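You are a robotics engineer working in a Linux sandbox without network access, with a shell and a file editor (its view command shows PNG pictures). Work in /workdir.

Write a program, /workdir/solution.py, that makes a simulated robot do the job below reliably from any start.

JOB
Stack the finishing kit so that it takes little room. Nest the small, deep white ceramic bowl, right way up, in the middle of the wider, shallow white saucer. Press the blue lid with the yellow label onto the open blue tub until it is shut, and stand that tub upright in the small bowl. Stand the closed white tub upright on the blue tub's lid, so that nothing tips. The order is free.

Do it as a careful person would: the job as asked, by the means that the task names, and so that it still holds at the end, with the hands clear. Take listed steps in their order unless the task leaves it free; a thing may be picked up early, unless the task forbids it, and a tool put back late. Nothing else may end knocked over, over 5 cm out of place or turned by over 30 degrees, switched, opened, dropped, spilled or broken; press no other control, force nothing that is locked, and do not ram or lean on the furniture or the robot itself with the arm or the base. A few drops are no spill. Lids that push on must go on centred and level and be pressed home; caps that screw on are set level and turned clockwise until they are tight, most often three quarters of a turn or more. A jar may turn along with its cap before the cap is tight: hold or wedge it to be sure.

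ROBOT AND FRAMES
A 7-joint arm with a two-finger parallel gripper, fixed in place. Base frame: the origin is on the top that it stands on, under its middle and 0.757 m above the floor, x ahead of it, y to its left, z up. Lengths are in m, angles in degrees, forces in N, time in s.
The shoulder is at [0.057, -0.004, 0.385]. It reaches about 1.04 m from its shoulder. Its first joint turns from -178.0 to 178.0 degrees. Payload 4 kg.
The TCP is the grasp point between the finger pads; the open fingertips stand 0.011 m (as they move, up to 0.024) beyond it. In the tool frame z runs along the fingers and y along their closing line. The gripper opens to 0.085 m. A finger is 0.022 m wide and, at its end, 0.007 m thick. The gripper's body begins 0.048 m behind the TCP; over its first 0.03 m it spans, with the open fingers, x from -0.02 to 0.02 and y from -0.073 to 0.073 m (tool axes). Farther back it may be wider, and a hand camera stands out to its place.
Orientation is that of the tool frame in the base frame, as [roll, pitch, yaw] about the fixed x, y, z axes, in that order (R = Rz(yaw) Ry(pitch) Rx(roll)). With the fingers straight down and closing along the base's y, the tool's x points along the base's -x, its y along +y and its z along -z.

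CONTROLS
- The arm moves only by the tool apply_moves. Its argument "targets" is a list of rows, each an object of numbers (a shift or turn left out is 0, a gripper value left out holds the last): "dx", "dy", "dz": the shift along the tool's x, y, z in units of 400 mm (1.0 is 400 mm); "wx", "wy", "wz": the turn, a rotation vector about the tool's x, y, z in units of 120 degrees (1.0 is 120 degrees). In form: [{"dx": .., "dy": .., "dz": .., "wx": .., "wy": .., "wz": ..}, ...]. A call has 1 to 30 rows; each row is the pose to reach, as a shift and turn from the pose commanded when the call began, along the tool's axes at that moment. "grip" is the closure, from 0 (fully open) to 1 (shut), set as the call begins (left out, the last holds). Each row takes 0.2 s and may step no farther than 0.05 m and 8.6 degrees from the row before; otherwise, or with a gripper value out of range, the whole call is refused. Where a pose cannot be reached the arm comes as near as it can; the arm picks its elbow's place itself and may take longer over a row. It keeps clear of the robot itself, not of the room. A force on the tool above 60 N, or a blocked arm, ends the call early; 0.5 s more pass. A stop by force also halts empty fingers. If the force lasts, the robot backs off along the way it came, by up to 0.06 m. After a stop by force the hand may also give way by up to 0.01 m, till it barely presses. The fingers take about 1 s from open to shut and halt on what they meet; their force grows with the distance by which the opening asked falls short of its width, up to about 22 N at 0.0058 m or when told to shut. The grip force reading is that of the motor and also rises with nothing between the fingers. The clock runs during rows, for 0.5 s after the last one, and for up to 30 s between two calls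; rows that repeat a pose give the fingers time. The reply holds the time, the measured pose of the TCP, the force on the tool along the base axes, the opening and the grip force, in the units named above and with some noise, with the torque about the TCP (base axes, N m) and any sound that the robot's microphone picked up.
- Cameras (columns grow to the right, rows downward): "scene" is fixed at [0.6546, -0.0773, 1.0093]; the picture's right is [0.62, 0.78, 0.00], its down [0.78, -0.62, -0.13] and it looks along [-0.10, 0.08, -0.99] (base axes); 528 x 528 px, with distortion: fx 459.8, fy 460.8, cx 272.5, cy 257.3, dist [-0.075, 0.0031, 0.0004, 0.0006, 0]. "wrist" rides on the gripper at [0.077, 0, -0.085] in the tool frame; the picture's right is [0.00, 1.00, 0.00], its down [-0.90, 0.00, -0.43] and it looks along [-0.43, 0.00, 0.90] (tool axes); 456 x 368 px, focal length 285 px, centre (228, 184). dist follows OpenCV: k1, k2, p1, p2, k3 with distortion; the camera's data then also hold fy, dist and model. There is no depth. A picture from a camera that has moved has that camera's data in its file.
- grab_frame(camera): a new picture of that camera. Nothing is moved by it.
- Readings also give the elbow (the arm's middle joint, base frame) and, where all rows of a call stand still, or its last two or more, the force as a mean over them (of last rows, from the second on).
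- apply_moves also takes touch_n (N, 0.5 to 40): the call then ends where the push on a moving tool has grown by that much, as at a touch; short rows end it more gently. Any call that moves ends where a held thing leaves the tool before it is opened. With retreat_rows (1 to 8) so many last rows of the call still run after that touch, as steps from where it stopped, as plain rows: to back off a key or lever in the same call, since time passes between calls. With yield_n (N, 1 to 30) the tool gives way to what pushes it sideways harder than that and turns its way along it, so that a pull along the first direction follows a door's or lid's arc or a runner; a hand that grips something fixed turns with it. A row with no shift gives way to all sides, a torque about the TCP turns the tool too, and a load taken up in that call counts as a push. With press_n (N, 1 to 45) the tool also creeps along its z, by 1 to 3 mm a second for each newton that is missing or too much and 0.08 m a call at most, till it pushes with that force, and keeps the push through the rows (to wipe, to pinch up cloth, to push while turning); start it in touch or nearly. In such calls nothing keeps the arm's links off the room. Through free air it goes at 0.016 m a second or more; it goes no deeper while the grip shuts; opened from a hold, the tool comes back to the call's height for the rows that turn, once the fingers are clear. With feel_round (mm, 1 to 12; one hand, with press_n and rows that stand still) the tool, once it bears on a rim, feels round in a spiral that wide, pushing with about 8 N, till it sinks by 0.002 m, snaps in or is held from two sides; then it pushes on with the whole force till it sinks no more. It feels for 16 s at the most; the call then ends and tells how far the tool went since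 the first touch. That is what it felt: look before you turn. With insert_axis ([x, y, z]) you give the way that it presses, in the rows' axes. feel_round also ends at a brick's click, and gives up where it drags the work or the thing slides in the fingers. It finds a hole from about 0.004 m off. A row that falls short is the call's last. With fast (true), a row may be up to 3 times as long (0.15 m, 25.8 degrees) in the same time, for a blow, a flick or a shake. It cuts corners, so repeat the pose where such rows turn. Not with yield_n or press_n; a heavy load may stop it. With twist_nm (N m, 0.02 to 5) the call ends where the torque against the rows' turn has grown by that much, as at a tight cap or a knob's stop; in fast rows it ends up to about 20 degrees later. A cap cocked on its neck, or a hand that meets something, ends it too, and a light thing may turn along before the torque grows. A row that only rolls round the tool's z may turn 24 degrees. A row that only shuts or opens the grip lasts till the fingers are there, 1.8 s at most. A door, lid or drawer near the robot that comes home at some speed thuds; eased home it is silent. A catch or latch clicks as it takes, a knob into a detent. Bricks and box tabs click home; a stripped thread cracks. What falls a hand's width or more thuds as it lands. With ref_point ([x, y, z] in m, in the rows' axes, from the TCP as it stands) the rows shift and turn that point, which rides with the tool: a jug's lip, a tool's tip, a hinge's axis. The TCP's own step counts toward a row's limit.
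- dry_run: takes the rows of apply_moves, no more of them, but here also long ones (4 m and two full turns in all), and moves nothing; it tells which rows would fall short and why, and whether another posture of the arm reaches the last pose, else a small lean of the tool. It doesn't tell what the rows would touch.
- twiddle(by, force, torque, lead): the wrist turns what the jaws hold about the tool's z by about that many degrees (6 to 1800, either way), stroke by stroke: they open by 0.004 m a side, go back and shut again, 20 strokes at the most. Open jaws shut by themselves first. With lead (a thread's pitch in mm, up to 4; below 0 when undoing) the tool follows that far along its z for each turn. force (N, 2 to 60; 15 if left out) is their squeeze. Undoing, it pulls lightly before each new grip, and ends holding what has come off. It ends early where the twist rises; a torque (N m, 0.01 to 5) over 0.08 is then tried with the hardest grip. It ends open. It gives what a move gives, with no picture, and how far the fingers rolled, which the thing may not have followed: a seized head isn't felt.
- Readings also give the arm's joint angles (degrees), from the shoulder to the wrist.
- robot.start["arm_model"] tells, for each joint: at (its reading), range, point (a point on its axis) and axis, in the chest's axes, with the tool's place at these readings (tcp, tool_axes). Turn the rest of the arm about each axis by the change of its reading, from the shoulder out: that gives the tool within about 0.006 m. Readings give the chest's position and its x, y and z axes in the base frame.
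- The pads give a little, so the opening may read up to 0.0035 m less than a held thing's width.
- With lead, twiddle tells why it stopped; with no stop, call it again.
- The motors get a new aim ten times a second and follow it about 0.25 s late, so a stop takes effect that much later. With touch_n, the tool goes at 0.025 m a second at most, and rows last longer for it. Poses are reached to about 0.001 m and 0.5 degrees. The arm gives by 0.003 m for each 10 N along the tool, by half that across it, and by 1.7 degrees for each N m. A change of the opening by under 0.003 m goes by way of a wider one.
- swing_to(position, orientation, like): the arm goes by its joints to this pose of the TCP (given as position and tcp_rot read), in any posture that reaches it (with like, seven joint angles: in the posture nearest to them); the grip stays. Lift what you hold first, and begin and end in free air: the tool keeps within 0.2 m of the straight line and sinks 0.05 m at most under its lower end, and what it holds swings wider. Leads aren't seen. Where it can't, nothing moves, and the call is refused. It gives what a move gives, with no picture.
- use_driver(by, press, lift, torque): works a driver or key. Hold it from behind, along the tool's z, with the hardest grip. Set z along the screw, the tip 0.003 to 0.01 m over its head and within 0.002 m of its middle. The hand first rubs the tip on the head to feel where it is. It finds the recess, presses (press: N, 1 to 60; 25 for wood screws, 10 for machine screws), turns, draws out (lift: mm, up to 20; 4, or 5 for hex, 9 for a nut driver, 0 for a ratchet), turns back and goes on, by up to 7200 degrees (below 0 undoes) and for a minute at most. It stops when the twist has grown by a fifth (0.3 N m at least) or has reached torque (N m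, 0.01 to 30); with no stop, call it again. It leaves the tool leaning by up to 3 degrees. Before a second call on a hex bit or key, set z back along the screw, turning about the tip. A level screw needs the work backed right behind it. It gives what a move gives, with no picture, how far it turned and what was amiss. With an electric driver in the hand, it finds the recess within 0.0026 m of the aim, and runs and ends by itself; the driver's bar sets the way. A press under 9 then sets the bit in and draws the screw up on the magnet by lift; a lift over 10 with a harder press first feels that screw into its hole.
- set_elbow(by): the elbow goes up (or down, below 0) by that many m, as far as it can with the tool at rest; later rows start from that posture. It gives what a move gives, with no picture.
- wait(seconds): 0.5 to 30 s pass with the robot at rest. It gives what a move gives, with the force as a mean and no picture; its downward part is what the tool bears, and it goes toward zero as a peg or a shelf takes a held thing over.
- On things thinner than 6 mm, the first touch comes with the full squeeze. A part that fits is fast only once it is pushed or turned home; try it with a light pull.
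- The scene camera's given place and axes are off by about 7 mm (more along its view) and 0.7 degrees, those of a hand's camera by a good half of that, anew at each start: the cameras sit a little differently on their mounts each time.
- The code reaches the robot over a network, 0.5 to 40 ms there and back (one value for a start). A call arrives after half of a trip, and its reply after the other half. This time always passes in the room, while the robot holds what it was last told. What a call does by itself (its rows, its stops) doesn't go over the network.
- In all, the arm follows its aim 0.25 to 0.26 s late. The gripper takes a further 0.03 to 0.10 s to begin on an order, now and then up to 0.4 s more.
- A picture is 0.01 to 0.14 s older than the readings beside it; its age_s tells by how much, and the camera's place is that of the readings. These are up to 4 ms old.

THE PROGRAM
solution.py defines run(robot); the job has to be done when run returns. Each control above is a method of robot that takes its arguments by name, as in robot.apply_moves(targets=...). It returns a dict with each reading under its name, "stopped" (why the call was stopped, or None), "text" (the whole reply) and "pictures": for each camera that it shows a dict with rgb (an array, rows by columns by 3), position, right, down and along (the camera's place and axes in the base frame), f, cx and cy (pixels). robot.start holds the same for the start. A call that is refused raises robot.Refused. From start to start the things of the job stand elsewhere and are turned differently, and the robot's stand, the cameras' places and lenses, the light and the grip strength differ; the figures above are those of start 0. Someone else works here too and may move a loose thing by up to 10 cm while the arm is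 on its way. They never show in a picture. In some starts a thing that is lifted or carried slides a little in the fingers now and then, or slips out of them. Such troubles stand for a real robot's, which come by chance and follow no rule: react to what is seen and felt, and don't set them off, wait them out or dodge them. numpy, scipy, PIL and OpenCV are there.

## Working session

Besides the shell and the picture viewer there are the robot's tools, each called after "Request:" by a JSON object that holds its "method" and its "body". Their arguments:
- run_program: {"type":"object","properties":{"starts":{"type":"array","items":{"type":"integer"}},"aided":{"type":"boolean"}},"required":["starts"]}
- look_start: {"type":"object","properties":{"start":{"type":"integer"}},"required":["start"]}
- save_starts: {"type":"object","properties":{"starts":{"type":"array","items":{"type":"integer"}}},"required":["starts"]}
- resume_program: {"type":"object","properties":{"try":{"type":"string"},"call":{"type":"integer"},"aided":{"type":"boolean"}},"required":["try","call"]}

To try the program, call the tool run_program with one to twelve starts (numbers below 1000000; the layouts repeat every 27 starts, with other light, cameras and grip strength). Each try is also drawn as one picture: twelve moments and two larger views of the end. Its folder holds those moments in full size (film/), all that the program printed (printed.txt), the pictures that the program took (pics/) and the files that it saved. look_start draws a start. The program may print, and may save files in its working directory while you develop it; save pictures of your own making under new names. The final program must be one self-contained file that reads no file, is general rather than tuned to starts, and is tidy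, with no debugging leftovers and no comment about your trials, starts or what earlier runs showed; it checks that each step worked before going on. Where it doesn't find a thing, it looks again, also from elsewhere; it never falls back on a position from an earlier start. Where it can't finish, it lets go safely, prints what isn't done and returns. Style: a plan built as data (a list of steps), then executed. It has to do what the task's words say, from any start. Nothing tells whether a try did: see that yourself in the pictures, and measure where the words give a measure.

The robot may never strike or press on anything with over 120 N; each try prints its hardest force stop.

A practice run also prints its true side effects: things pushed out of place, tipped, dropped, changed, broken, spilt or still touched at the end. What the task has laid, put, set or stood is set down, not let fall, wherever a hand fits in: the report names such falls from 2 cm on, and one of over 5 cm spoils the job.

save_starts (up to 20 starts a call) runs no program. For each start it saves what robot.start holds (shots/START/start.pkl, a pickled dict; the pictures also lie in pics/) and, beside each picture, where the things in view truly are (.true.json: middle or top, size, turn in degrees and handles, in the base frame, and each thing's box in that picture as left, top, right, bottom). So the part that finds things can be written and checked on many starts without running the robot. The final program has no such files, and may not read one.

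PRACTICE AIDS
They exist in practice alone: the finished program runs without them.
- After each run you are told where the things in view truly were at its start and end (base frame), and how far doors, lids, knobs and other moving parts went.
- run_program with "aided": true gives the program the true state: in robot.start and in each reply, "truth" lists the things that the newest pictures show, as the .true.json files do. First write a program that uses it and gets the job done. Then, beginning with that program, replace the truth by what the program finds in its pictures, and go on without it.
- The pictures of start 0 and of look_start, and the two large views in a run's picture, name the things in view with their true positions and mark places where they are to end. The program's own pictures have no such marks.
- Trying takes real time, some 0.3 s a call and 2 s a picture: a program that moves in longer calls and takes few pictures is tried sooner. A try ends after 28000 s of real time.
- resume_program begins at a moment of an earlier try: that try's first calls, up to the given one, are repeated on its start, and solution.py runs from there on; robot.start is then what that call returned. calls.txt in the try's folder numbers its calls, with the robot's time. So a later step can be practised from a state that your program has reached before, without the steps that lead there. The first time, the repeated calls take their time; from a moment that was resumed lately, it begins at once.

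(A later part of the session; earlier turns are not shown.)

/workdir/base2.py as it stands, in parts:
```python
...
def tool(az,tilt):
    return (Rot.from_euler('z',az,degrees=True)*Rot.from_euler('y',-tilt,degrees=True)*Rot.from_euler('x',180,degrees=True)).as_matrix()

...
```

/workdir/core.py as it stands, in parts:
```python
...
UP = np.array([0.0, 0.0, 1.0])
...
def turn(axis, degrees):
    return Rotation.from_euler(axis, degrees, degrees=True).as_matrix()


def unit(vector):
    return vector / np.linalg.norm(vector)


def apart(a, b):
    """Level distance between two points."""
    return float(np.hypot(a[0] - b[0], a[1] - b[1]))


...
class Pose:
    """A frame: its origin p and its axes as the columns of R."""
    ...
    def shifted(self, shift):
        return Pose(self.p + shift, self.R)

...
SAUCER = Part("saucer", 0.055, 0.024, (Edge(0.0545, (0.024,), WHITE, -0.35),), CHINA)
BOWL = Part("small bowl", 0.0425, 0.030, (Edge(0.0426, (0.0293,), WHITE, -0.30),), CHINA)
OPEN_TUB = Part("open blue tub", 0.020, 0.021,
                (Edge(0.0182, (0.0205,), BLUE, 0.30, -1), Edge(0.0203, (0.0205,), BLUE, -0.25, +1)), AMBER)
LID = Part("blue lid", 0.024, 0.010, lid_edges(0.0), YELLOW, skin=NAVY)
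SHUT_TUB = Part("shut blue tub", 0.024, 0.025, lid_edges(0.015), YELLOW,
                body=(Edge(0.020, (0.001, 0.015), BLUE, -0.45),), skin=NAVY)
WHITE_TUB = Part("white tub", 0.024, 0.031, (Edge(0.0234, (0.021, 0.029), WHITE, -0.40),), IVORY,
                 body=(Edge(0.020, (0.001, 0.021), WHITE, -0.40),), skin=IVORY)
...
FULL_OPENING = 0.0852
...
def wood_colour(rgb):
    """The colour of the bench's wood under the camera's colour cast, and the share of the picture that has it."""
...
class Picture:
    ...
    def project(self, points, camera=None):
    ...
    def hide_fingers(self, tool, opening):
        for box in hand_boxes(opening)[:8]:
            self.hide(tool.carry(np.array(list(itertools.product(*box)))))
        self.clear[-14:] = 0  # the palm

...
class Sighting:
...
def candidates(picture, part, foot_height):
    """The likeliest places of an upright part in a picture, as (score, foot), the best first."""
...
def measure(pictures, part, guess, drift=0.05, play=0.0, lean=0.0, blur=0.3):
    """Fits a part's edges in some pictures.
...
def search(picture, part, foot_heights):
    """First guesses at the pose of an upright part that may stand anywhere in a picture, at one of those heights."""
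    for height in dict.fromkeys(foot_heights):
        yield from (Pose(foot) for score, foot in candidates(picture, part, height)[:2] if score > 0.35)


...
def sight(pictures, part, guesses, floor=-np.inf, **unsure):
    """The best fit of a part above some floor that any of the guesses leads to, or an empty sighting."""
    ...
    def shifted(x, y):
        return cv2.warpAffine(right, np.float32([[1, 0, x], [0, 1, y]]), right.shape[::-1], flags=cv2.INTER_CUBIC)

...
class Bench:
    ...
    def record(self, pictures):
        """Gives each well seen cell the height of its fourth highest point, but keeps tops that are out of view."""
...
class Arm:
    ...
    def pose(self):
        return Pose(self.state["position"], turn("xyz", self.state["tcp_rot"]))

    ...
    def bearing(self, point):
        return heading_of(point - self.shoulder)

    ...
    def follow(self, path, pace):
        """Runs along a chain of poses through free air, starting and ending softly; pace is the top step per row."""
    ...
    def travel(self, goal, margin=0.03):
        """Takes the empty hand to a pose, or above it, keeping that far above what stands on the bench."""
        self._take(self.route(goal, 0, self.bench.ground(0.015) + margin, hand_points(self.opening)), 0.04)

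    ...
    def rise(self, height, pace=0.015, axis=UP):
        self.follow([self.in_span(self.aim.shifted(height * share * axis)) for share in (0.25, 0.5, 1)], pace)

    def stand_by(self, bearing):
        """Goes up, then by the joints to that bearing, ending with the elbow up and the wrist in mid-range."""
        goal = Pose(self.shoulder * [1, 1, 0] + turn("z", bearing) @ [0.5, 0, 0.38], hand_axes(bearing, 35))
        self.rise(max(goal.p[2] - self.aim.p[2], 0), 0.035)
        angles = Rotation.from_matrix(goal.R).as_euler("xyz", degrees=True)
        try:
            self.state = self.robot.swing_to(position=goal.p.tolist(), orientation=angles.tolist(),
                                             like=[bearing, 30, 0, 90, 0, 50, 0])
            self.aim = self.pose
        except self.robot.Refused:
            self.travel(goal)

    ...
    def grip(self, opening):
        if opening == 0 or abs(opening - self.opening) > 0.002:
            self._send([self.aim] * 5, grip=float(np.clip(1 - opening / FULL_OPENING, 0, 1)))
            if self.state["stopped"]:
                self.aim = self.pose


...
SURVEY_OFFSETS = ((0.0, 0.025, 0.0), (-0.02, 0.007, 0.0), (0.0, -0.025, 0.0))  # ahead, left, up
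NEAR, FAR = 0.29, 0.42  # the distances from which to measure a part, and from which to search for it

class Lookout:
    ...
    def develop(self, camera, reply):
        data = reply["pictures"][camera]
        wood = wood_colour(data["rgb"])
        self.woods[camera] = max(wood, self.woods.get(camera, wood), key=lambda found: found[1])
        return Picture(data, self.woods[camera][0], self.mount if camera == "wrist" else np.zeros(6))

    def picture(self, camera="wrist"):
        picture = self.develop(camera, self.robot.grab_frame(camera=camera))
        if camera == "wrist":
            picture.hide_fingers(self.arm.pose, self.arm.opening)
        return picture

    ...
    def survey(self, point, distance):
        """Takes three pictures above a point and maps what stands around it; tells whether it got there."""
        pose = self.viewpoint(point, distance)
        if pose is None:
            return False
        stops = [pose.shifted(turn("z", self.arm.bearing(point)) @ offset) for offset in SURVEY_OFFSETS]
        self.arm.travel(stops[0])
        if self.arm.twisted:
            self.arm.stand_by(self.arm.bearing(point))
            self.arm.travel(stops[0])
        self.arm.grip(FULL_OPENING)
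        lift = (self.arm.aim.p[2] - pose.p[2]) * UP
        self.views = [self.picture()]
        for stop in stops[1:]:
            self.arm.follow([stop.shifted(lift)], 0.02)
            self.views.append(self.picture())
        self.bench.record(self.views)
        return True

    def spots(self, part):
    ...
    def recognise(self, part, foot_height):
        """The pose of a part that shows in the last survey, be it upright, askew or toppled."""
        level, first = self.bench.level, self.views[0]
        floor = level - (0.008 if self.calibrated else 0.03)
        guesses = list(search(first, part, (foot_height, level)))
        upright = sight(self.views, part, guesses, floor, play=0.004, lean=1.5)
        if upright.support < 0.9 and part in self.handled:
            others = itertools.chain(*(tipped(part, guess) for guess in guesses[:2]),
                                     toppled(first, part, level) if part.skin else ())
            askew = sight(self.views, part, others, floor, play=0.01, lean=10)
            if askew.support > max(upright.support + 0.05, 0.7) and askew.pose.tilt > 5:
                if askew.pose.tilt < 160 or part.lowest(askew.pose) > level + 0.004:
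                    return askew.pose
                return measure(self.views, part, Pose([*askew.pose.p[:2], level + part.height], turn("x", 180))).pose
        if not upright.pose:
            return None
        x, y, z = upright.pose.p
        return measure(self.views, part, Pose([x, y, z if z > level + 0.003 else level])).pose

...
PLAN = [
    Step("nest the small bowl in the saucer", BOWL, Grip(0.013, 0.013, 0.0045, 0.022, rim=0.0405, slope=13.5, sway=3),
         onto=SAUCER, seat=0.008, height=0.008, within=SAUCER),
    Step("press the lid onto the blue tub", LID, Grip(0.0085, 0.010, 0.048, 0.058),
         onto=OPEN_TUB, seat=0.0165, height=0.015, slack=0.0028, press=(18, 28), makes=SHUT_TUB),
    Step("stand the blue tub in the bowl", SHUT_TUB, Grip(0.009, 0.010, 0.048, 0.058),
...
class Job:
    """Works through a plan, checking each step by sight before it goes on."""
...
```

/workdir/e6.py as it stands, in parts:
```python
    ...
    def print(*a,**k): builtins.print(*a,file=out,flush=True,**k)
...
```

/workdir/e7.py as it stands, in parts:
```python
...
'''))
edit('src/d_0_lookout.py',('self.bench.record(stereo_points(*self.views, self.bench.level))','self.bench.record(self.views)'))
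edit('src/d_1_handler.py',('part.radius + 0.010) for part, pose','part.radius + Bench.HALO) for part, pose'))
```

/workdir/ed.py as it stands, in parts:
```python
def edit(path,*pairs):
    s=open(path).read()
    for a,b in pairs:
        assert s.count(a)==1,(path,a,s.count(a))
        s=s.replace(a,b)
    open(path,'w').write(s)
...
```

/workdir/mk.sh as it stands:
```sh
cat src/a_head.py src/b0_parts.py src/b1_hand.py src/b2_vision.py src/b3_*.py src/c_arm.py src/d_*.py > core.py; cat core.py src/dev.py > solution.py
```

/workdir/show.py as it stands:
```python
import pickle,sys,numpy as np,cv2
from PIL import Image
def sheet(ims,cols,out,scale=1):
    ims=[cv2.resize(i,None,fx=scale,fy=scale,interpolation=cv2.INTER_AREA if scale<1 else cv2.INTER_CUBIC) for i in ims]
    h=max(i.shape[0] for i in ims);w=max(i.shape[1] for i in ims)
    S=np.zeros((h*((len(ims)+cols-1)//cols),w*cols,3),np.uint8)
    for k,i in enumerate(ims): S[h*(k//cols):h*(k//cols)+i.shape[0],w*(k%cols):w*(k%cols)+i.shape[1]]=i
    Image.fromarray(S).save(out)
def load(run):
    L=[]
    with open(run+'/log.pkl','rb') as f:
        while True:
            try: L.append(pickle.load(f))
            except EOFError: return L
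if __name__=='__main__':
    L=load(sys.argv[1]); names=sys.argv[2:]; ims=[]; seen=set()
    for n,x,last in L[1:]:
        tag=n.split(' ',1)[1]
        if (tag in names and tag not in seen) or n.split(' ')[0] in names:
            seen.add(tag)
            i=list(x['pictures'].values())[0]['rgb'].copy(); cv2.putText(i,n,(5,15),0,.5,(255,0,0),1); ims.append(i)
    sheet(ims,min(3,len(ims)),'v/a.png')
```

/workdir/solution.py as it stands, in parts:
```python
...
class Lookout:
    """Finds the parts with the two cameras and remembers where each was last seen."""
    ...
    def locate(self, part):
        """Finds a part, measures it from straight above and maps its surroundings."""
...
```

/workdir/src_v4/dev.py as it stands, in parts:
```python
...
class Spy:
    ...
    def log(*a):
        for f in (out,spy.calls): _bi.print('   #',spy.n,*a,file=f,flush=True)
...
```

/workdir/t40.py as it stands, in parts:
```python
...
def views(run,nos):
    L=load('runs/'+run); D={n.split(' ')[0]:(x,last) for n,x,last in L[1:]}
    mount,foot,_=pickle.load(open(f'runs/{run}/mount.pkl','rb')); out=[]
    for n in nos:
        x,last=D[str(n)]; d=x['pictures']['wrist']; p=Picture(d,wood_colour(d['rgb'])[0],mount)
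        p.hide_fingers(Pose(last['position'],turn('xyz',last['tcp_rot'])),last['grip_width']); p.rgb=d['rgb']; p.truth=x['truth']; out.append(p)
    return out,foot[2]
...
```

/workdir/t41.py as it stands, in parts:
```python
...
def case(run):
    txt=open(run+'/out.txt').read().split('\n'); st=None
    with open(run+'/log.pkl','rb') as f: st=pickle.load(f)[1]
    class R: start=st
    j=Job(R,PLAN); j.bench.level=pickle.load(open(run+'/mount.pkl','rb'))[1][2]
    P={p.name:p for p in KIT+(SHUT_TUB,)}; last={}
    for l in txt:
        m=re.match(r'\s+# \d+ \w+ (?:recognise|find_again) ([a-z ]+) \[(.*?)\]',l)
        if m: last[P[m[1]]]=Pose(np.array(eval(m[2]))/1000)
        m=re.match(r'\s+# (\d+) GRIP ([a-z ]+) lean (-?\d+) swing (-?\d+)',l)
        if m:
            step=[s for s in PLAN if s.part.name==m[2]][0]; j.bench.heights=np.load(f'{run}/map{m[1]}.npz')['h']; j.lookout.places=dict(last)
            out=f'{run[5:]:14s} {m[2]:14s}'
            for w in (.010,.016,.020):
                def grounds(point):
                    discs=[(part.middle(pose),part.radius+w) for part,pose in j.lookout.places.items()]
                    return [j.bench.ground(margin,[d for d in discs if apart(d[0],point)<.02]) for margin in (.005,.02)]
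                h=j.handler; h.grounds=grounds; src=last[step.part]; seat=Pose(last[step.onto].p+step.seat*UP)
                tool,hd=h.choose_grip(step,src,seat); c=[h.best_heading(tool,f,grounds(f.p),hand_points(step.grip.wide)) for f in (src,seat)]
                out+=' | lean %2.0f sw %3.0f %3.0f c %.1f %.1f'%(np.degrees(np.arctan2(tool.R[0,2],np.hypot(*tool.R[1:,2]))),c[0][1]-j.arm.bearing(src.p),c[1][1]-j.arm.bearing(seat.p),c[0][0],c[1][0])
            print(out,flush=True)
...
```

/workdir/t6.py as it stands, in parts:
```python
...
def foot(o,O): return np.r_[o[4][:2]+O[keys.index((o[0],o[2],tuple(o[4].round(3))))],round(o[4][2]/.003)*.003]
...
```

```bash
cd /workdir && cat > e9.py <<'E'
from ed import *
edit('src/c_arm.py',('''        self.rise(max(goal.p[2] - self.aim.p[2], 0), 0.035)
        angles''','''        try:
            self.rise(max(goal.p[2] - self.aim.p[2], 0), 0.035)
        except Setback:
            if self.aim.p[2] < goal.p[2] - 0.09:
                raise
        angles'''))
edit('src/d_0_lookout.py',('''        stops = [pose.shifted(turn("z", self.arm.bearing(point)) @ offset) for offset in SURVEY_OFFSETS]
        self.arm.travel(stops[0])
        if self.arm.twisted:
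            self.arm.stand_by(self.arm.bearing(point))
            self.arm.travel(stops[0])
        self.arm.grip(FULL_OPENING)
        lift = (self.arm.aim.p[2] - pose.p[2]) * UP
        self.views = [self.picture()]
        for stop in stops[1:]:
            self.arm.follow([stop.shifted(lift)], 0.02)
            self.views.append(self.picture())
        self.bench.record(self.views)
        return True
''','''        arm, bearing = self.arm, self.arm.bearing(point)
        stops = [pose.shifted(turn("z", bearing) @ offset) for offset in SURVEY_OFFSETS]
        try:
            if abs(bearing - arm.bearing(arm.aim.p)) < WIDE_SWING:
                arm.travel(stops[0])
            if abs(bearing - arm.bearing(arm.aim.p)) >= WIDE_SWING or arm.twisted:
                arm.stand_by(bearing)
                arm.travel(stops[0])
            arm.grip(FULL_OPENING)
            lift = (arm.aim.p[2] - pose.p[2]) * UP
            self.views = [self.picture()]
            for stop in stops[1:]:
                arm.follow([stop.shifted(lift)], 0.02)
                self.views.append(self.picture())
        except Setback as setback:
            print(f"Looking from elsewhere: {setback}.")
            arm.stand_by(arm.bearing(self.work_area))
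            return False
        self.bench.record(self.views)
        return True
'''),('''NEAR, FAR = 0.29''','''WIDE_SWING = 50  # from this change of bearing on, the arm goes by its joints
NEAR, FAR = 0.29'''),
('''        upright = sight(self.views, part, guesses, floor, play=0.004, lean=1.5)
''','''        remembered = [Pose(self.places[part].p)] if part in self.places else []
        further = itertools.chain(guesses, remembered, search(self.views[-1], part, [foot_height]))
        upright = sight(self.views, part, further, floor, play=0.004, lean=1.5)
'''))
E
python3 e9.py && sh mk.sh && cat > t50.py <<'E'
import pickle,sys,glob,re,numpy as np,cv2,zlib
from core import *
from show import load
NAMES={'small bowl':(BOWL,'dip dish',.015),'saucer':(SAUCER,'trinket dish',.012),'open blue tub':(OPEN_TUB,'flux tub',.0105),'blue lid':(LID,'flux tub lid',.005),'shut blue tub':(SHUT_TUB,'flux tub lid',.020),'white tub':(WHITE_TUB,'wax tub lid',.026)}
def augment(rgb,a,rng):
    if a is None: return rgb
    x=rgb.astype(np.float32)
    if a['blur']: x=cv2.GaussianBlur(x,(0,0),a['blur'])
    x=x*np.exp(np.array([-a['v'],0,a['u']])+a['gain'])
    return np.clip(x+rng.normal(0,a['noise'],x.shape[:2]+(1,))+rng.normal(0,a['noise']/2,x.shape),0,255).astype(np.uint8)
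def case(arg):
    run,kind=arg; L=load(run); rng=np.random.default_rng(zlib.crc32(run.encode()))
    try: mount,foot,_=pickle.load(open(run+'/mount.pkl','rb'))
    except Exception: return []
    S=[e for e in L[1:] if ' survey ' in e[0] and 'truth' in e[1]]
    if not S or len(S)%3: return []
    w=wood_colour(S[0][1]['pictures']['wrist']['rgb'])[0]; u,v=w[1]-w[2],w[2]
    a={'plain':None,'cool':dict(u=-.30-u,v=-.05-v,gain=0,blur=0,noise=0),'warm':dict(u=-.60-u,v=-.42-v,gain=0,blur=0,noise=0),
       'dark':dict(u=0,v=0,gain=3.75-w[0],blur=0,noise=2),'bright':dict(u=0,v=0,gain=5.05-w[0],blur=0,noise=0),'soft':dict(u=0,v=0,gain=0,blur=.8,noise=0),'grainy':dict(u=0,v=0,gain=0,blur=0,noise=4)}[kind]
    class R: start=L[0][1]
    j=Job(R,PLAN); lo=j.lookout; lo.mount=mount; j.bench.level=foot[2]; lo.calibrated=True; out=[]
    for k in range(0,len(S),3):
        part,name,h=NAMES[S[k][0].split(' survey ')[1]]; t=[t for t in S[k][1]['truth'] if t['name']==name]
        V=[]
        for n,x,last in S[k:k+3]:
            d=dict(x['pictures']['wrist']); d['rgb']=augment(d['rgb'],a,rng); p=lo.develop('wrist',{'pictures':{'wrist':d}})
            p.hide_fingers(Pose(last['position'],turn('xyz',last['tcp_rot'])),last['grip_width']); V.append(p)
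        if not t or t[0]['tilt']>4: continue
        true=np.array(t[0]['centre'])-h*UP
        if np.abs(V[1].project(true)-[228,167]).max()>70: continue
        c=[s for s,f in candidates(V[0],part,true[2])[:2] if apart(f,true)<.006]
        m=measure(V,part,Pose(true),play=.004,lean=1.5)
        lo.views=V; pose=lo.recognise(part,true[2])
        out.append((run[5:],S[k][0].split()[0],part.name+(' high' if true[2]>foot[2]+.004 else ''),V[0].camera.p[2]-true[2]>.37,c[0] if c else 0,m.support,np.linalg.norm(pose.p-true)*1000 if pose else 99,w[0]))
    return out
if __name__=='__main__':
    from multiprocessing import Pool
    runs={r.split('start')[1]:r for r in sorted(glob.glob('runs/*')) if r[5:8]>='011' and glob.glob(r+'/mount.pkl')}
    runs=sorted(runs.values())[::int(sys.argv[1])]
    for kind in sys.argv[2:]:
        R=sum(Pool(2).map(case,[(r,kind) for r in runs],1),[]); pickle.dump(R,open(f'v/rec_{kind}.pkl','wb')); print(kind,len(R),'light',np.percentile([r[7] for r in R],[0,5,50,95,100]).round(2))
        for n in sorted({r[2] for r in R}):
            for far in (0,1):
                A=np.array([r[4:7] for r in R if r[2]==n and r[3]==far])
                if len(A): print('  %-20s far%d n%3d score min %.2f p5 %.2f med %.2f | support min %.2f p5 %.2f | err max %.1f missed %d'%(n,far,len(A),A[:,0].min(),np.percentile(A[:,0],5),np.median(A[:,0]),A[:,1].min(),np.percentile(A[:,1],5),A[A[:,2]<99,2].max(initial=0),(A[:,2]>8).sum()),flush=True)
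E
time OMP_NUM_THREADS=1 OPENBLAS_NUM_THREADS=1 python3 t50.py 1 plain
```

```text
Still running in the background as job /tmp/bash_jobs.1000/c06c8ae9bda8 (pid 9637).
```

```bash
cd /workdir && cat /tmp/bash_jobs.1000/c06c8ae9bda8/stdout /tmp/bash_jobs.1000/c06c8ae9bda8/stderr; python3 - <<'E'
import pickle
R=pickle.load(open('/workdir/v/rec_plain.pkl','rb'))
for r in R:
    if r[6]>5 or r[4]<.4 or r[5]<.7: print(r[:3],int(r[3]),'%.2f %.2f %.1f %.2f'%r[4:])
E
```

```text
plain 968 light [4.29 4.36 4.58 4.85 5.05]
  blue lid             far0 n118 score min 0.99 p5 1.00 med 1.00 | support min 0.73 p5 0.94 | err max 3.3 missed 0
  blue lid             far1 n 17 score min 1.00 p5 1.00 med 1.00 | support min 0.96 p5 0.96 | err max 2.3 missed 0
  blue lid high        far0 n 57 score min 1.00 p5 1.00 med 1.00 | support min 0.89 p5 0.94 | err max 2.7 missed 0
  open blue tub        far0 n 67 score min 0.91 p5 0.93 med 0.98 | support min 0.87 p5 0.93 | err max 1.9 missed 0
  open blue tub        far1 n 17 score min 0.74 p5 0.79 med 0.86 | support min 0.81 p5 0.81 | err max 3.5 missed 0
  saucer               far0 n 86 score min 0.91 p5 0.95 med 1.00 | support min 0.85 p5 0.89 | err max 2.2 missed 0
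  saucer               far1 n 17 score min 0.99 p5 0.99 med 1.00 | support min 0.99 p5 1.00 | err max 2.6 missed 0
  shut blue tub        far0 n 77 score min 0.99 p5 1.00 med 1.00 | support min 0.85 p5 0.92 | err max 4.2 missed 0
  shut blue tub        far1 n  1 score min 1.00 p5 1.00 med 1.00 | support min 0.99 p5 0.99 | err max 0.8 missed 0
  shut blue tub high   far0 n120 score min 0.99 p5 1.00 med 1.00 | support min 0.90 p5 0.92 | err max 3.5 missed 0
  small bowl           far0 n 82 score min 0.97 p5 0.99 med 1.00 | support min 0.96 p5 0.99 | err max 2.2 missed 0
  small bowl           far1 n 17 score min 0.97 p5 0.98 med 0.99 | support min 0.94 p5 0.99 | err max 4.5 missed 0
  small bowl high      far0 n139 score min 0.92 p5 0.95 med 0.98 | support min 0.94 p5 0.99 | err max 2.5 missed 0
  small bowl high      far1 n 16 score min 0.96 p5 0.97 med 0.99 | support min 1.00 p5 1.00 | err max 1.2 missed 0
  white tub            far0 n 65 score min 0.99 p5 1.00 med 1.00 | support min 0.99 p5 0.99 | err max 2.2 missed 0
  white tub            far1 n 16 score min 1.00 p5 1.00 med 1.00 | support min 1.00 p5 1.00 | err max 2.6 missed 0
  white tub high       far0 n 56 score min 0.79 p5 0.99 med 1.00 | support min 1.00 p5 1.00 | err max 2.2 missed 0

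real	14m16.884s
user	26m12.172s
sys	1m2.806s
```

```bash
cd /workdir && OMP_NUM_THREADS=1 OPENBLAS_NUM_THREADS=1 python3 t50.py 7 cool warm dark bright soft grainy > v/aug.txt 2>&1; echo done
```

```text
Still running in the background as job /tmp/bash_jobs.1000/d01c56f11b19 (pid 9770).
```

```bash
cd /workdir && python3 - <<'E'
import pickle,numpy as np
for k in 'cool warm dark bright soft grainy'.split():
    R=pickle.load(open(f'v/rec_{k}.pkl','rb')); A=np.array([r[4:7] for r in R])
    print(k,len(R),'score min %.2f support min %.2f missed %d'%(A[:,0].min(),A[:,1].min(),(A[:,2]>8).sum()))
    for r in [r for r in R if r[6]>5 or r[4]<.5 or r[5]<.65][:10]: print('   ',r[:3],int(r[3]),'%.2f %.2f %.1f %.2f'%r[4:])
E
```

```text
cool 145 score min 0.80 support min 0.90 missed 0
warm 145 score min 0.86 support min 0.85 missed 0
dark 145 score min 0.62 support min 0.74 missed 0
bright 145 score min 0.57 support min 0.86 missed 0
soft 145 score min 0.76 support min 0.90 missed 0
    ('024_start38', '47', 'small bowl') 1 0.99 0.99 5.2 4.58
grainy 145 score min 0.73 support min 0.75 missed 0
```

```bash
cd /workdir && cat > t51.py <<'E'
import glob,re,numpy as np
from show import load
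from core import *
for run in sorted(glob.glob('runs/0[123]*')):
    if run[5:8]<'016' or not glob.glob(run+'/log.pkl'): continue
    L=load(run); rows=[]
    for n,x,last in L[1:]:
        T={t['name']:t for t in x.get('truth',[])}
        if 'trinket dish' in T and 'dip dish' in T: rows.append((n,T['trinket dish'],T['dip dish'],last))
    ks=[k for k,r in enumerate(rows[:-1]) if 'peek saucer' in r[0] and 'survey' in rows[k+1][0]]
    if not ks: continue
    k=ks[-1]; a,b=rows[k],rows[k+1]; tool=Pose(a[3]['position'],turn('xyz',a[3]['tcp_rot']))
    side=np.sign((np.array(a[2]['centre'])-tool.p)@tool.R[:,1]); away=-side*unit(tool.R[:,1]*[1,1,0]); fw=np.cross(UP,away)*np.sign(np.cross(UP,away)@tool.p)
    f=lambda v:'%4.0f %4.0f'%(1000*np.dot(v,away),1000*np.dot(v,fw))
    txt=open(run+'/out.txt').read(); no=a[0].split()[0]
    g=re.findall(r'GRIP small bowl (lean \S+ swing \S+)',txt)[-1]; h=re.findall(rf'# {no} held (\[.*?\]) turned (\[.*?\])',txt); lw=re.findall(r'# (\d+) LOWER.*off seat (\[.*?\])',txt); lw=[l[1] for l in lw if int(l[0])>int(no)][:1]
    print(run[5:].ljust(13),'saucer',f(np.subtract(b[1]['centre'],a[1]['centre'])),'bowl',f(np.subtract(b[2]['centre'],b[1]['centre'])),'end',f(np.subtract(rows[-1][2]['centre'],rows[-1][1]['centre'])),'tilt',a[2]['tilt'],g[4:],h[0][0] if h else '',h[0][1] if h else '',lw[0] if lw else '')
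E
OMP_NUM_THREADS=1 python3 t51.py | sed 's/, /,/g; s/  */ /g' | cut -c1-150
```

```text
016_start118 saucer 3 -0 bowl 0 1 end 0 1 tilt 2 3 swing 30 [-0.1,-0.3,1.1] [ 1.3 0.8 -0.1] [-0.8,-0.6,-0.7]
016_start127 saucer 0 0 bowl -1 -2 end -2 -1 tilt 2 0 swing 10 [0.7,-0.1,1.5] [-2.6 2. 0.1] [-1.8,-1.0,0.5]
016_start131 saucer 0 0 bowl -1 -1 end -2 1 tilt 3 27 swing -30 [-2.1,0.2,-1.2] [ 2. -2.4 -0.1] [-0.7,0.3,2.0]
016_start137 saucer 2 0 bowl 1 1 end 1 1 tilt 2 33 swing -10 [-0.2,-0.0,0.5] [-0.3 -2.4 -0.1] [0.5,0.2,-0.1]
016_start142 saucer 0 0 bowl -1 0 end -1 0 tilt 1 27 swing -20 [0.1,0.4,-0.5] [ 0.8 -3.3 0. ] [-0.8,0.1,1.7]
018_start139 saucer 4 -0 bowl 2 -1 end 2 -1 tilt 3 54 swing -10 [-1.8,1.1,3.9] [-1.9 -2.9 -0. ] [-0.3,0.8,-1.7]
018_start142 saucer 0 0 bowl -1 -1 end -1 -1 tilt 0 27 swing -10 [-0.1,0.3,-0.4] [ 1. -3.2 0. ] [-0.5,-0.2,0.9]
018_start147 saucer 0 0 bowl 2 -0 end 2 1 tilt 4 0 swing 0 [-0.7,-0.0,1.6] [-0.7 0.5 0. ] [-0.2,-0.0,-0.6]
018_start153 saucer 0 0 bowl 1 -0 end 1 -0 tilt 5 3 swing -10 [-0.7,-0.4,0.7] [0.8 0.3 0. ] [-0.3,0.1,-0.4]
019_start163 saucer 0 0 bowl 1 1 end 1 1 tilt 1 24 swing 20 [-0.5,-0.3,0.2] [-1.2 -2.9 0.1] [-0.5,0.5,1.1]
019_start167 saucer 5 1 bowl 2 -2 end 2 -2 tilt 1 39 swing -10 [-1.0,0.5,1.5] [-3.7 -1.1 -0. ] [0.4,-0.1,-0.1]
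019_start168 saucer 6 1 bowl 1 0 end 1 0 tilt 1 30 swing -10 [-0.6,-0.5,0.3] [-2.7 -0.2 -0. ] [0.9,-1.0,0.7]
019_start170 saucer 0 0 bowl 1 1 end 1 1 tilt 1 24 swing 0 [-0.1,-0.4,-0.3] [-0.9 -3.2 0. ] [1.1,0.9,1.5]
019_start172 saucer 3 -0 bowl -1 0 end -1 0 tilt 2 24 swing 10 [0.2,0.5,-0.6] [-1. -0.8 0. ] [-0.6,-0.1,0.3]
019_start175 saucer 5 -0 bowl 1 -1 end 1 -1 tilt 1 24 swing -10 [-0.1,0.2,0.2] [-2.9 -0.3 0. ] [0.5,-0.2,0.9]
019_start176 saucer 1 -1 bowl 1 0 end 1 0 tilt 2 6 swing -20 [-0.7,0.6,1.8] [-0.7 -0.1 0. ] [-0.1,0.3,-0.8]
019_start178 saucer 5 1 bowl 0 0 end 0 0 tilt 1 36 swing -10 [-0.5,-0.2,0.2] [-2.5 -1.1 -0.1] [1.0,0.5,0.6]
019_start182 saucer 0 0 bowl 3 0 end 3 0 tilt 1 33 swing -10 [-0.1,-0.3,0.2] [ 0.1 -2.1 0. ] [1.0,-0.4,0.3]
019_start184 saucer 4 -1 bowl -0 1 end -0 1 tilt 2 3 swing 10 [0.8,-0.3,0.5] [ 1.3 0.1 -0. ] [0.5,-0.1,-0.1]
019_start186 saucer 4 -0 bowl 2 2 end 2 2 tilt 2 0 swing 0 [-0.7,-0.0,0.9] [-3. 0.7 -0. ] [-0.2,-0.7,0.4]
019_start187 saucer 6 1 bowl 1 1 end 1 1 tilt 2 18 swing -10 [-1.3,0.4,1.2] [-4.3 0.6 0. ] [0.6,0.2,0.7]
024_start220 saucer 0 0 bowl 1 0 end 1 0 tilt 2 54 swing -10 [-1.6,0.6,1.6] [-1.7 -2.9 -0.1] [-0.1,-0.1,-1.5]
024_start38 saucer 0 0 bowl 1 2 end 1 2 tilt 1 36 swing -10 [-0.4,0.3,2.7] [-0.9 -3.3 0.1] [0.1,0.3,1.2]
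024_start69 saucer 0 0 bowl 0 0 end 0 0 tilt 1 15 swing -10 [-0.6,0.0,2.1] [ 0.1 -0.1 -0. ] [0.3,-0.2,-1.4]
024_start71 saucer 0 0 bowl 1 1 end 1 1 tilt 1 6 swing 10 [-0.1,-0.5,0.7] [ 0.7 0.6 -0. ] [0.3,-0.1,-0.3]
024_start72 saucer 1 0 bowl 2 -1 end 2 -1 tilt 1 66 swing 10 [-0.5,-0.5,0.7] [ 1.4 -0.7 -0. ] [-0.0,0.3,0.1]
024_start75 saucer 0 0 bowl -1 1 end -1 1 tilt 2 9 swing 30 [0.6,0.3,0.4] [ 0.4 0.1 -0. ] [-0.0,-1.0,-0.1]
024_start80 saucer 0 0 bowl 0 0 end 0 0 tilt 1 30 swing -20 [0.3,0.2,-0.4] [ 0.5 -3.3 -0. ] [-0.5,-0.4,1.2]
024_start93 saucer 0 0 bowl -0 1 end -0 1 tilt 2 54 swing 10 [-2.1,0.1,-0.0] [-0.5 0.3 -0. ] [0.9,-1.1,-0.2]
028_start218 saucer 0 0 bowl 1 -3 end 1 -3 tilt 2 33 swing 10 [-1.0,-0.4,-0.3] [-1.8 -3.8 0.1] [0.2,0.2,3.0]
028_start221 saucer 0 0 bowl 4 -2 end 4 -2 tilt 3 36 swing -20 [-5.0,0.6,3.0] [-4. 1.2 0. ] [-0.1,0.7,-0.5]
028_start223 saucer 0 0 bowl 1 0 end 1 0 tilt 1 27 swing 10 [-0.2,0.2,1.0] [-1.8 -1.7 -0. ] [0.8,0.1,-0.9]
028_start225 saucer 0 0 bowl 1 3 end 1 3 tilt 2 6 swing 10 [-1.0,-0.6,4.8] [ 0.4 -0.7 0. ] [1.1,0.4,-1.9]
028_start231 saucer 0 0 bowl -1 1 end -1 1 tilt 2 6 swing -40 [-0.4,0.9,1.8] [-1.2 -0.6 -0. ] [0.4,0.1,-0.9]
028_start242 saucer 0 0 bowl 1 -0 end 1 -0 tilt 1 33 swing -10 [-0.7,0.2,0.2] [-1.8 -2.3 0. ] [0.5,-0.7,0.8]
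029_start218 saucer 0 0 bowl 2 -2 end 2 -2 tilt 2 33 swing 10 [-8.7,-2.6,8.9] [ 6.5 -5.2 -0.1] [-0.8,-0.5,-1.8]
029_start223 saucer 1 -0 bowl 1 0 end 1 0 tilt 1 27 swing 10 [-0.0,-0.2,0.3] [-1.1 -2.3 0. ] [0.7,0.8,-0.3]
029_start242 saucer 0 0 bowl 0 0 end 0 0 tilt 1 33 swing -10 [-1.1,1.0,1.2] [ 0.6 -2.8 0. ] [0.3,-0.3,-0.4]
029_start69 saucer 0 0 bowl 0 1 end 0 1 tilt 1 21 swing 0 [-0.3,0.1,1.2] [ 1.3 -2. -0. ] [0.2,-0.5,-1.4]
032_start282 saucer 0 0 bowl 1 -1 end 1 -1 tilt 1 54 swing 10 [-0.0,0.2,0.7] [ 1.6 0.7 -0.1] [0.8,0.2,1.8]
032_start283 saucer 0 0 bowl -0 1 end -0 1 tilt 1 15 swing 10 [0.2,0.1,0.1] [ 0.4 -0.6 0. ] [1.0,0.3,0.5]
032_start288 saucer 0 0 bowl 2 -0 end 2 -0 tilt 7 66 swing 10 [-0.8,-2.3,6.4] [ 2.3 -5.6 0.1] [0.1,1.0,-0.3]
```

```bash
cd /workdir && sh mk.sh && cat >> solution.py <<'E'

_cal=Lookout.calibrate
def calibrate(self):
    _cal(self)
    for part in (OPEN_TUB,WHITE_TUB): self.locate(part)
    self.recognise=lambda *a: None
    for part in (WHITE_TUB,OPEN_TUB):
        try: self.locate(part)
        except Impasse as e: print('blind test:',e)
Lookout.calibrate=calibrate
E
```

```text
(no output)
```

Request:
{"method": "run_program", "body": {"starts": [288,285,280,277], "aided": true}}

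```text
start 288: the program ran to its end; ended at 431 s after 297 calls; force stops 0; side effects: none; picture: runs/033_start288/film.png
truly, at the start (base frame, m): dip dish middle [0.738, 0.722, 0.015], turned 2.0 degrees; trinket dish middle [0.518, 0.58, 0.012], turned -137.0 degrees; flux tub middle [0.401, 0.725, 0.011], turned 10.0 degrees; wax tub middle [0.304, 0.304, 0.014], turned 45.0 degrees; flux tub lid middle [0.389, 0.629, 0.005], turned 45.0 degrees; bass tailpiece stud middle [-0.07, 0.492, 0.079], turned to -0.0 degrees (shut -720.0, open 720.0); tailpiece middle [-0.098, 0.525, 0.076], slid to 0.0 (shut -0.003, open 0.003); treble tailpiece stud middle [-0.125, 0.557, 0.079], turned to -0.0 degrees (shut -720.0, open 720.0); guitar volume knob middle [-0.136, 0.598, 0.078], turned to 300.0 degrees (shut 0.0, open 300.0); electric guitar middle [-0.36, 0.3, 0.047], turned 40.0 degrees; guitar tone knob middle [-0.185, 0.614, 0.074], turned to 300.0 degrees (shut 0.0, open 300.0); guitar bass-cut knob middle [-0.138, 0.652, 0.071], turned to 0.0 degrees (shut 0.0, open 300.0); guitar strap middle [-0.079, 0.359, 0.009]; notched straightedge middle [-0.083, 0.312, 0.004], turned 30.0 degrees; guitar jack plug middle [0.057, 0.728, 0.01], turned 45.0 degrees; capo middle [-0.165, 0.226, 0.011], turned 30.0 degrees
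truly, at the end (base frame, m): dip dish middle [0.738, 0.722, 0.015], turned 2.0 degrees; trinket dish middle [0.518, 0.58, 0.012], turned -137.0 degrees; flux tub middle [0.401, 0.725, 0.011], turned 10.0 degrees; flux tub lid middle [0.389, 0.629, 0.005], turned 45.0 degrees; wax tub lid middle [0.304, 0.304, 0.026], turned 45.0 degrees
truly, parts that move: bass tailpiece stud turns from -720 (shut) to 720 (open) degrees: -0 at the start, -0 to -0 on the way, -0 at the end; tailpiece slides from -3 (shut) to 3 (open) mm: 0 at the start, 0 to 0 on the way, 0 at the end; treble tailpiece stud turns from -720 (shut) to 720 (open) degrees: -0 at the start, -0 to -0 on the way, -0 at the end; guitar volume knob turns from 0 (shut) to 300 (open) degrees: 300 at the start, 300 to 300 on the way, 300 at the end; guitar tone knob turns from 0 (shut) to 300 (open) degrees: 300 at the start, 300 to 300 on the way, 300 at the end; guitar bass-cut knob turns from 0 (shut) to 300 (open) degrees: 0 at the start, 0 to 0 on the way, 0 at the end; amplifier gain knob turns from 0 (shut) to 270 (open) degrees: 135 at the start, 135 to 135 on the way, 135 at the end; amplifier volume knob turns from 0 (shut) to 270 (open) degrees: 135 at the start, 135 to 135 on the way, 135 at the end
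blind test: the white tub was not found
blind test: the open blue tub was not found
Giving up: the small bowl was not found.
Not done: nest the small bowl in the saucer.
Not done: press the lid onto the blue tub.
Not done: stand the blue tub in the bowl.
Not done: stand the white tub on the blue tub.

start 285: the program ran to its end; ended at 418 s after 285 calls; force stops 0; side effects: none; picture: runs/033_start285/film.png
truly, at the start (base frame, m): dip dish middle [0.865, -0.127, 0.012], turned 26.0 degrees; trinket dish middle [0.757, -0.309, 0.009], turned -63.0 degrees; flux tub middle [0.614, -0.009, 0.008], turned 135.0 degrees; flux tub lid middle [0.636, -0.255, 0.002], turned 45.0 degrees; amplifier gain knob middle [0.315, 0.109, 0.196], turned to 135.0 degrees (shut 0.0, open 270.0); amplifier volume knob middle [0.359, 0.153, 0.196], turned to 135.0 degrees (shut 0.0, open 270.0); input jack plug middle [0.28, 0.071, 0.196], turned 45.0 degrees; rosewood offcut middle [0.544, -0.134, 0.001], turned 41.0 degrees; grey oil dauber middle [0.559, 0.078, 0.032], turned 45.0 degrees; microfibre cloth middle [0.445, -0.011, 0.0]; white wax dauber middle [0.513, 0.117, 0.032], turned 45.0 degrees; soldering iron middle [0.649, 0.108, 0.031], turned 45.0 degrees; wiring jig middle [0.7, -0.078, 0.015], turned 53.0 degrees; soldering iron rest middle [0.663, 0.094, 0.017], turned 45.0 degrees; practice amplifier middle [0.325, 0.155, 0.093], turned 45.0 degrees; brown flux dauber middle [0.757, -0.142, 0.032], turned 45.0 degrees
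truly, at the end (base frame, m): dip dish middle [0.865, -0.127, 0.012], turned 26.0 degrees; trinket dish middle [0.757, -0.309, 0.009], turned -63.0 degrees; flux tub middle [0.614, -0.009, 0.008], turned 135.0 degrees; wax tub middle [0.551, -0.58, 0.011], turned 45.0 degrees; flux tub lid middle [0.636, -0.255, 0.002], turned 45.0 degrees; wax tub lid middle [0.551, -0.58, 0.023], turned 45.0 degrees
truly, parts that move: amplifier gain knob turns from 0 (shut) to 270 (open) degrees: 135 at the start, 135 to 135 on the way, 135 at the end; amplifier volume knob turns from 0 (shut) to 270 (open) degrees: 135 at the start, 135 to 135 on the way, 135 at the end; bass tailpiece stud turns from -720 (shut) to 720 (open) degrees: -0 at the start, -0 to -0 on the way, -0 at the end; soldering heat knob turns from 0 (shut) to 270 (open) degrees: 0 at the start, 0 to 0 on the way, 0 at the end; soldering power switch turns from -18 (shut) to 18 (open) degrees: -18 at the start, -18 to -18 on the way, -18 at the end; tailpiece slides from -3 (shut) to 3 (open) mm: 0 at the start, 0 to 0 on the way, 0 at the end; treble tailpiece stud turns from -720 (shut) to 720 (open) degrees: -0 at the start, -0 to -0 on the way, -0 at the end; guitar volume knob turns from 0 (shut) to 300 (open) degrees: 300 at the start, 300 to 300 on the way, 300 at the end
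blind test: the white tub was not found
blind test: the open blue tub was not found
Giving up: the small bowl was not found.
Not done: nest the small bowl in the saucer.
Not done: press the lid onto the blue tub.
Not done: stand the blue tub in the bowl.
Not done: stand the white tub on the blue tub.

start 280: the program ran to its end; ended at 400 s after 261 calls; force stops 0; side effects: none; picture: runs/033_start280/film.png
truly, at the start (base frame, m): dip dish middle [0.91, -0.091, 0.015], turned -49.0 degrees; trinket dish middle [0.677, -0.023, 0.012], turned 77.0 degrees; flux tub middle [0.693, 0.23, 0.011], turned 169.0 degrees; wax tub middle [0.38, 0.0, 0.014], turned 0.0 degrees; flux tub lid middle [0.67, 0.17, 0.005], turned 0.0 degrees; wax tub lid middle [0.38, 0.0, 0.026], turned 0.0 degrees
truly, at the end (base frame, m): dip dish middle [0.91, -0.091, 0.015], turned -49.0 degrees; trinket dish middle [0.677, -0.023, 0.012], turned 77.0 degrees; flux tub middle [0.693, 0.23, 0.011], turned 169.0 degrees; wax tub middle [0.38, 0.0, 0.014], turned 0.0 degrees; flux tub lid middle [0.67, 0.17, 0.005], turned 0.0 degrees
truly, parts that move: bass tailpiece stud turns from -720 (shut) to 720 (open) degrees: -0 at the start, -0 to -0 on the way, -0 at the end; tailpiece slides from -3 (shut) to 3 (open) mm: 0 at the start, 0 to 0 on the way, 0 at the end; treble tailpiece stud turns from -720 (shut) to 720 (open) degrees: -0 at the start, -0 to -0 on the way, -0 at the end; guitar volume knob turns from 0 (shut) to 300 (open) degrees: 300 at the start, 300 to 300 on the way, 300 at the end; guitar bass-cut knob turns from 0 (shut) to 300 (open) degrees: 0 at the start, 0 to 0 on the way, 0 at the end; guitar tone knob turns from 0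 (shut) to 300 (open) degrees: 300 at the start, 300 to 300 on the way, 300 at the end; capo lever turns from 0 (shut) to 25 (open) degrees: -0 at the start, -0 to -0 on the way, -0 at the end; thin feeler leaf turns from 0 (shut) to 180 (open) degrees: 172.3 at the start, 172.3 to 172.3 on the way, 172.3 at the end
Looking from elsewhere: a move ended early (out of reach).
Looking from elsewhere: a move ended early (out of reach).
blind test: the white tub was not found
blind test: the open blue tub was not found
Looking from elsewhere: a move ended early (out of reach).
Giving up: the small bowl was not found.
Not done: nest the small bowl in the saucer.
Not done: press the lid onto the blue tub.
Not done: stand the blue tub in the bowl.
Not done: stand the white tub on the blue tub.

start 277: the program ran to its end; ended at 429 s after 284 calls; force stops 0; side effects: none; picture: runs/033_start277/film.png
truly, at the start (base frame, m): dip dish middle [0.732, 0.553, 0.012], turned 87.0 degrees; trinket dish middle [0.897, 0.26, 0.009], turned 114.0 degrees; flux tub middle [0.451, 0.521, 0.008], turned 69.0 degrees; wax tub middle [0.8, 0.08, 0.011], turned 90.0 degrees; flux tub lid middle [0.63, 0.37, 0.002], turned 90.0 degrees; rosewood offcut middle [0.48, 0.39, 0.001], turned 86.0 degrees; guitar pick middle [0.612, 0.221, 0.001], turned 130.0 degrees; microfibre cloth middle [0.322, 0.407, 0.0]; input jack plug middle [0.148, 0.348, 0.196], turned 90.0 degrees; wiring jig middle [0.55, 0.54, 0.015], turned 98.0 degrees; brown flux dauber middle [0.635, 0.535, 0.032], turned 90.0 degrees; amplifier gain knob middle [0.146, 0.4, 0.196], turned to 135.0 degrees (shut 0.0, open 270.0); grey oil dauber middle [0.34, 0.55, 0.032], turned 90.0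 degrees; amplifier volume knob middle [0.146, 0.462, 0.196], turned to 135.0 degrees (shut 0.0, open 270.0); white wax dauber middle [0.28, 0.545, 0.032], turned 90.0 degrees; soldering iron middle [0.382, 0.635, 0.031], turned 90.0 degrees
truly, at the end (base frame, m): dip dish middle [0.732, 0.553, 0.012], turned 87.0 degrees; trinket dish middle [0.897, 0.26, 0.009], turned 114.0 degrees; flux tub middle [0.451, 0.521, 0.008], turned 69.0 degrees; wax tub middle [0.8, 0.08, 0.011], turned 90.0 degrees; flux tub lid middle [0.63, 0.37, 0.002], turned 90.0 degrees; wax tub lid middle [0.8, 0.08, 0.023], turned 90.0 degrees; bass tailpiece stud middle [0.402, -0.052, 0.076], turned to -0.0 degrees (shut -720.0, open 720.0)
truly, parts that move: amplifier gain knob turns from 0 (shut) to 270 (open) degrees: 135 at the start, 135 to 135 on the way, 135 at the end; amplifier volume knob turns from 0 (shut) to 270 (open) degrees: 135 at the start, 135 to 135 on the way, 135 at the end; bass tailpiece stud turns from -720 (shut) to 720 (open) degrees: -0 at the start, -0 to -0 on the way, -0 at the end; tailpiece slides from -3 (shut) to 3 (open) mm: 0 at the start, 0 to 0 on the way, 0 at the end; treble tailpiece stud turns from -720 (shut) to 720 (open) degrees: -0 at the start, -0 to -0 on the way, -0 at the end; soldering heat knob turns from 0 (shut) to 270 (open) degrees: 0 at the start, 0 to 0 on the way, 0 at the end; thin feeler leaf turns from 0 (shut) to 180 (open) degrees: 172.3 at the start, 172.3 to 172.3 on the way, 172.3 at the end; feeler leaf pack turns from 0 (shut) to 180 (open) degrees: 222.9 at the start, 222.9 to 222.9 on the way, 222.9 at the end
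blind test: the white tub was not found
blind test: the open blue tub was not found
Looking from elsewhere: a move ended early (out of reach).
Giving up: the small bowl was not found.
Not done: nest the small bowl in the saucer.
Not done: press the lid onto the blue tub.
Not done: stand the blue tub in the bowl.
Not done: stand the white tub on the blue tub.
```

```bash
cd /workdir && sh mk.sh && awk 'length>120' core.py; tail -1 solution.py
```

```text
STRESS=0
```

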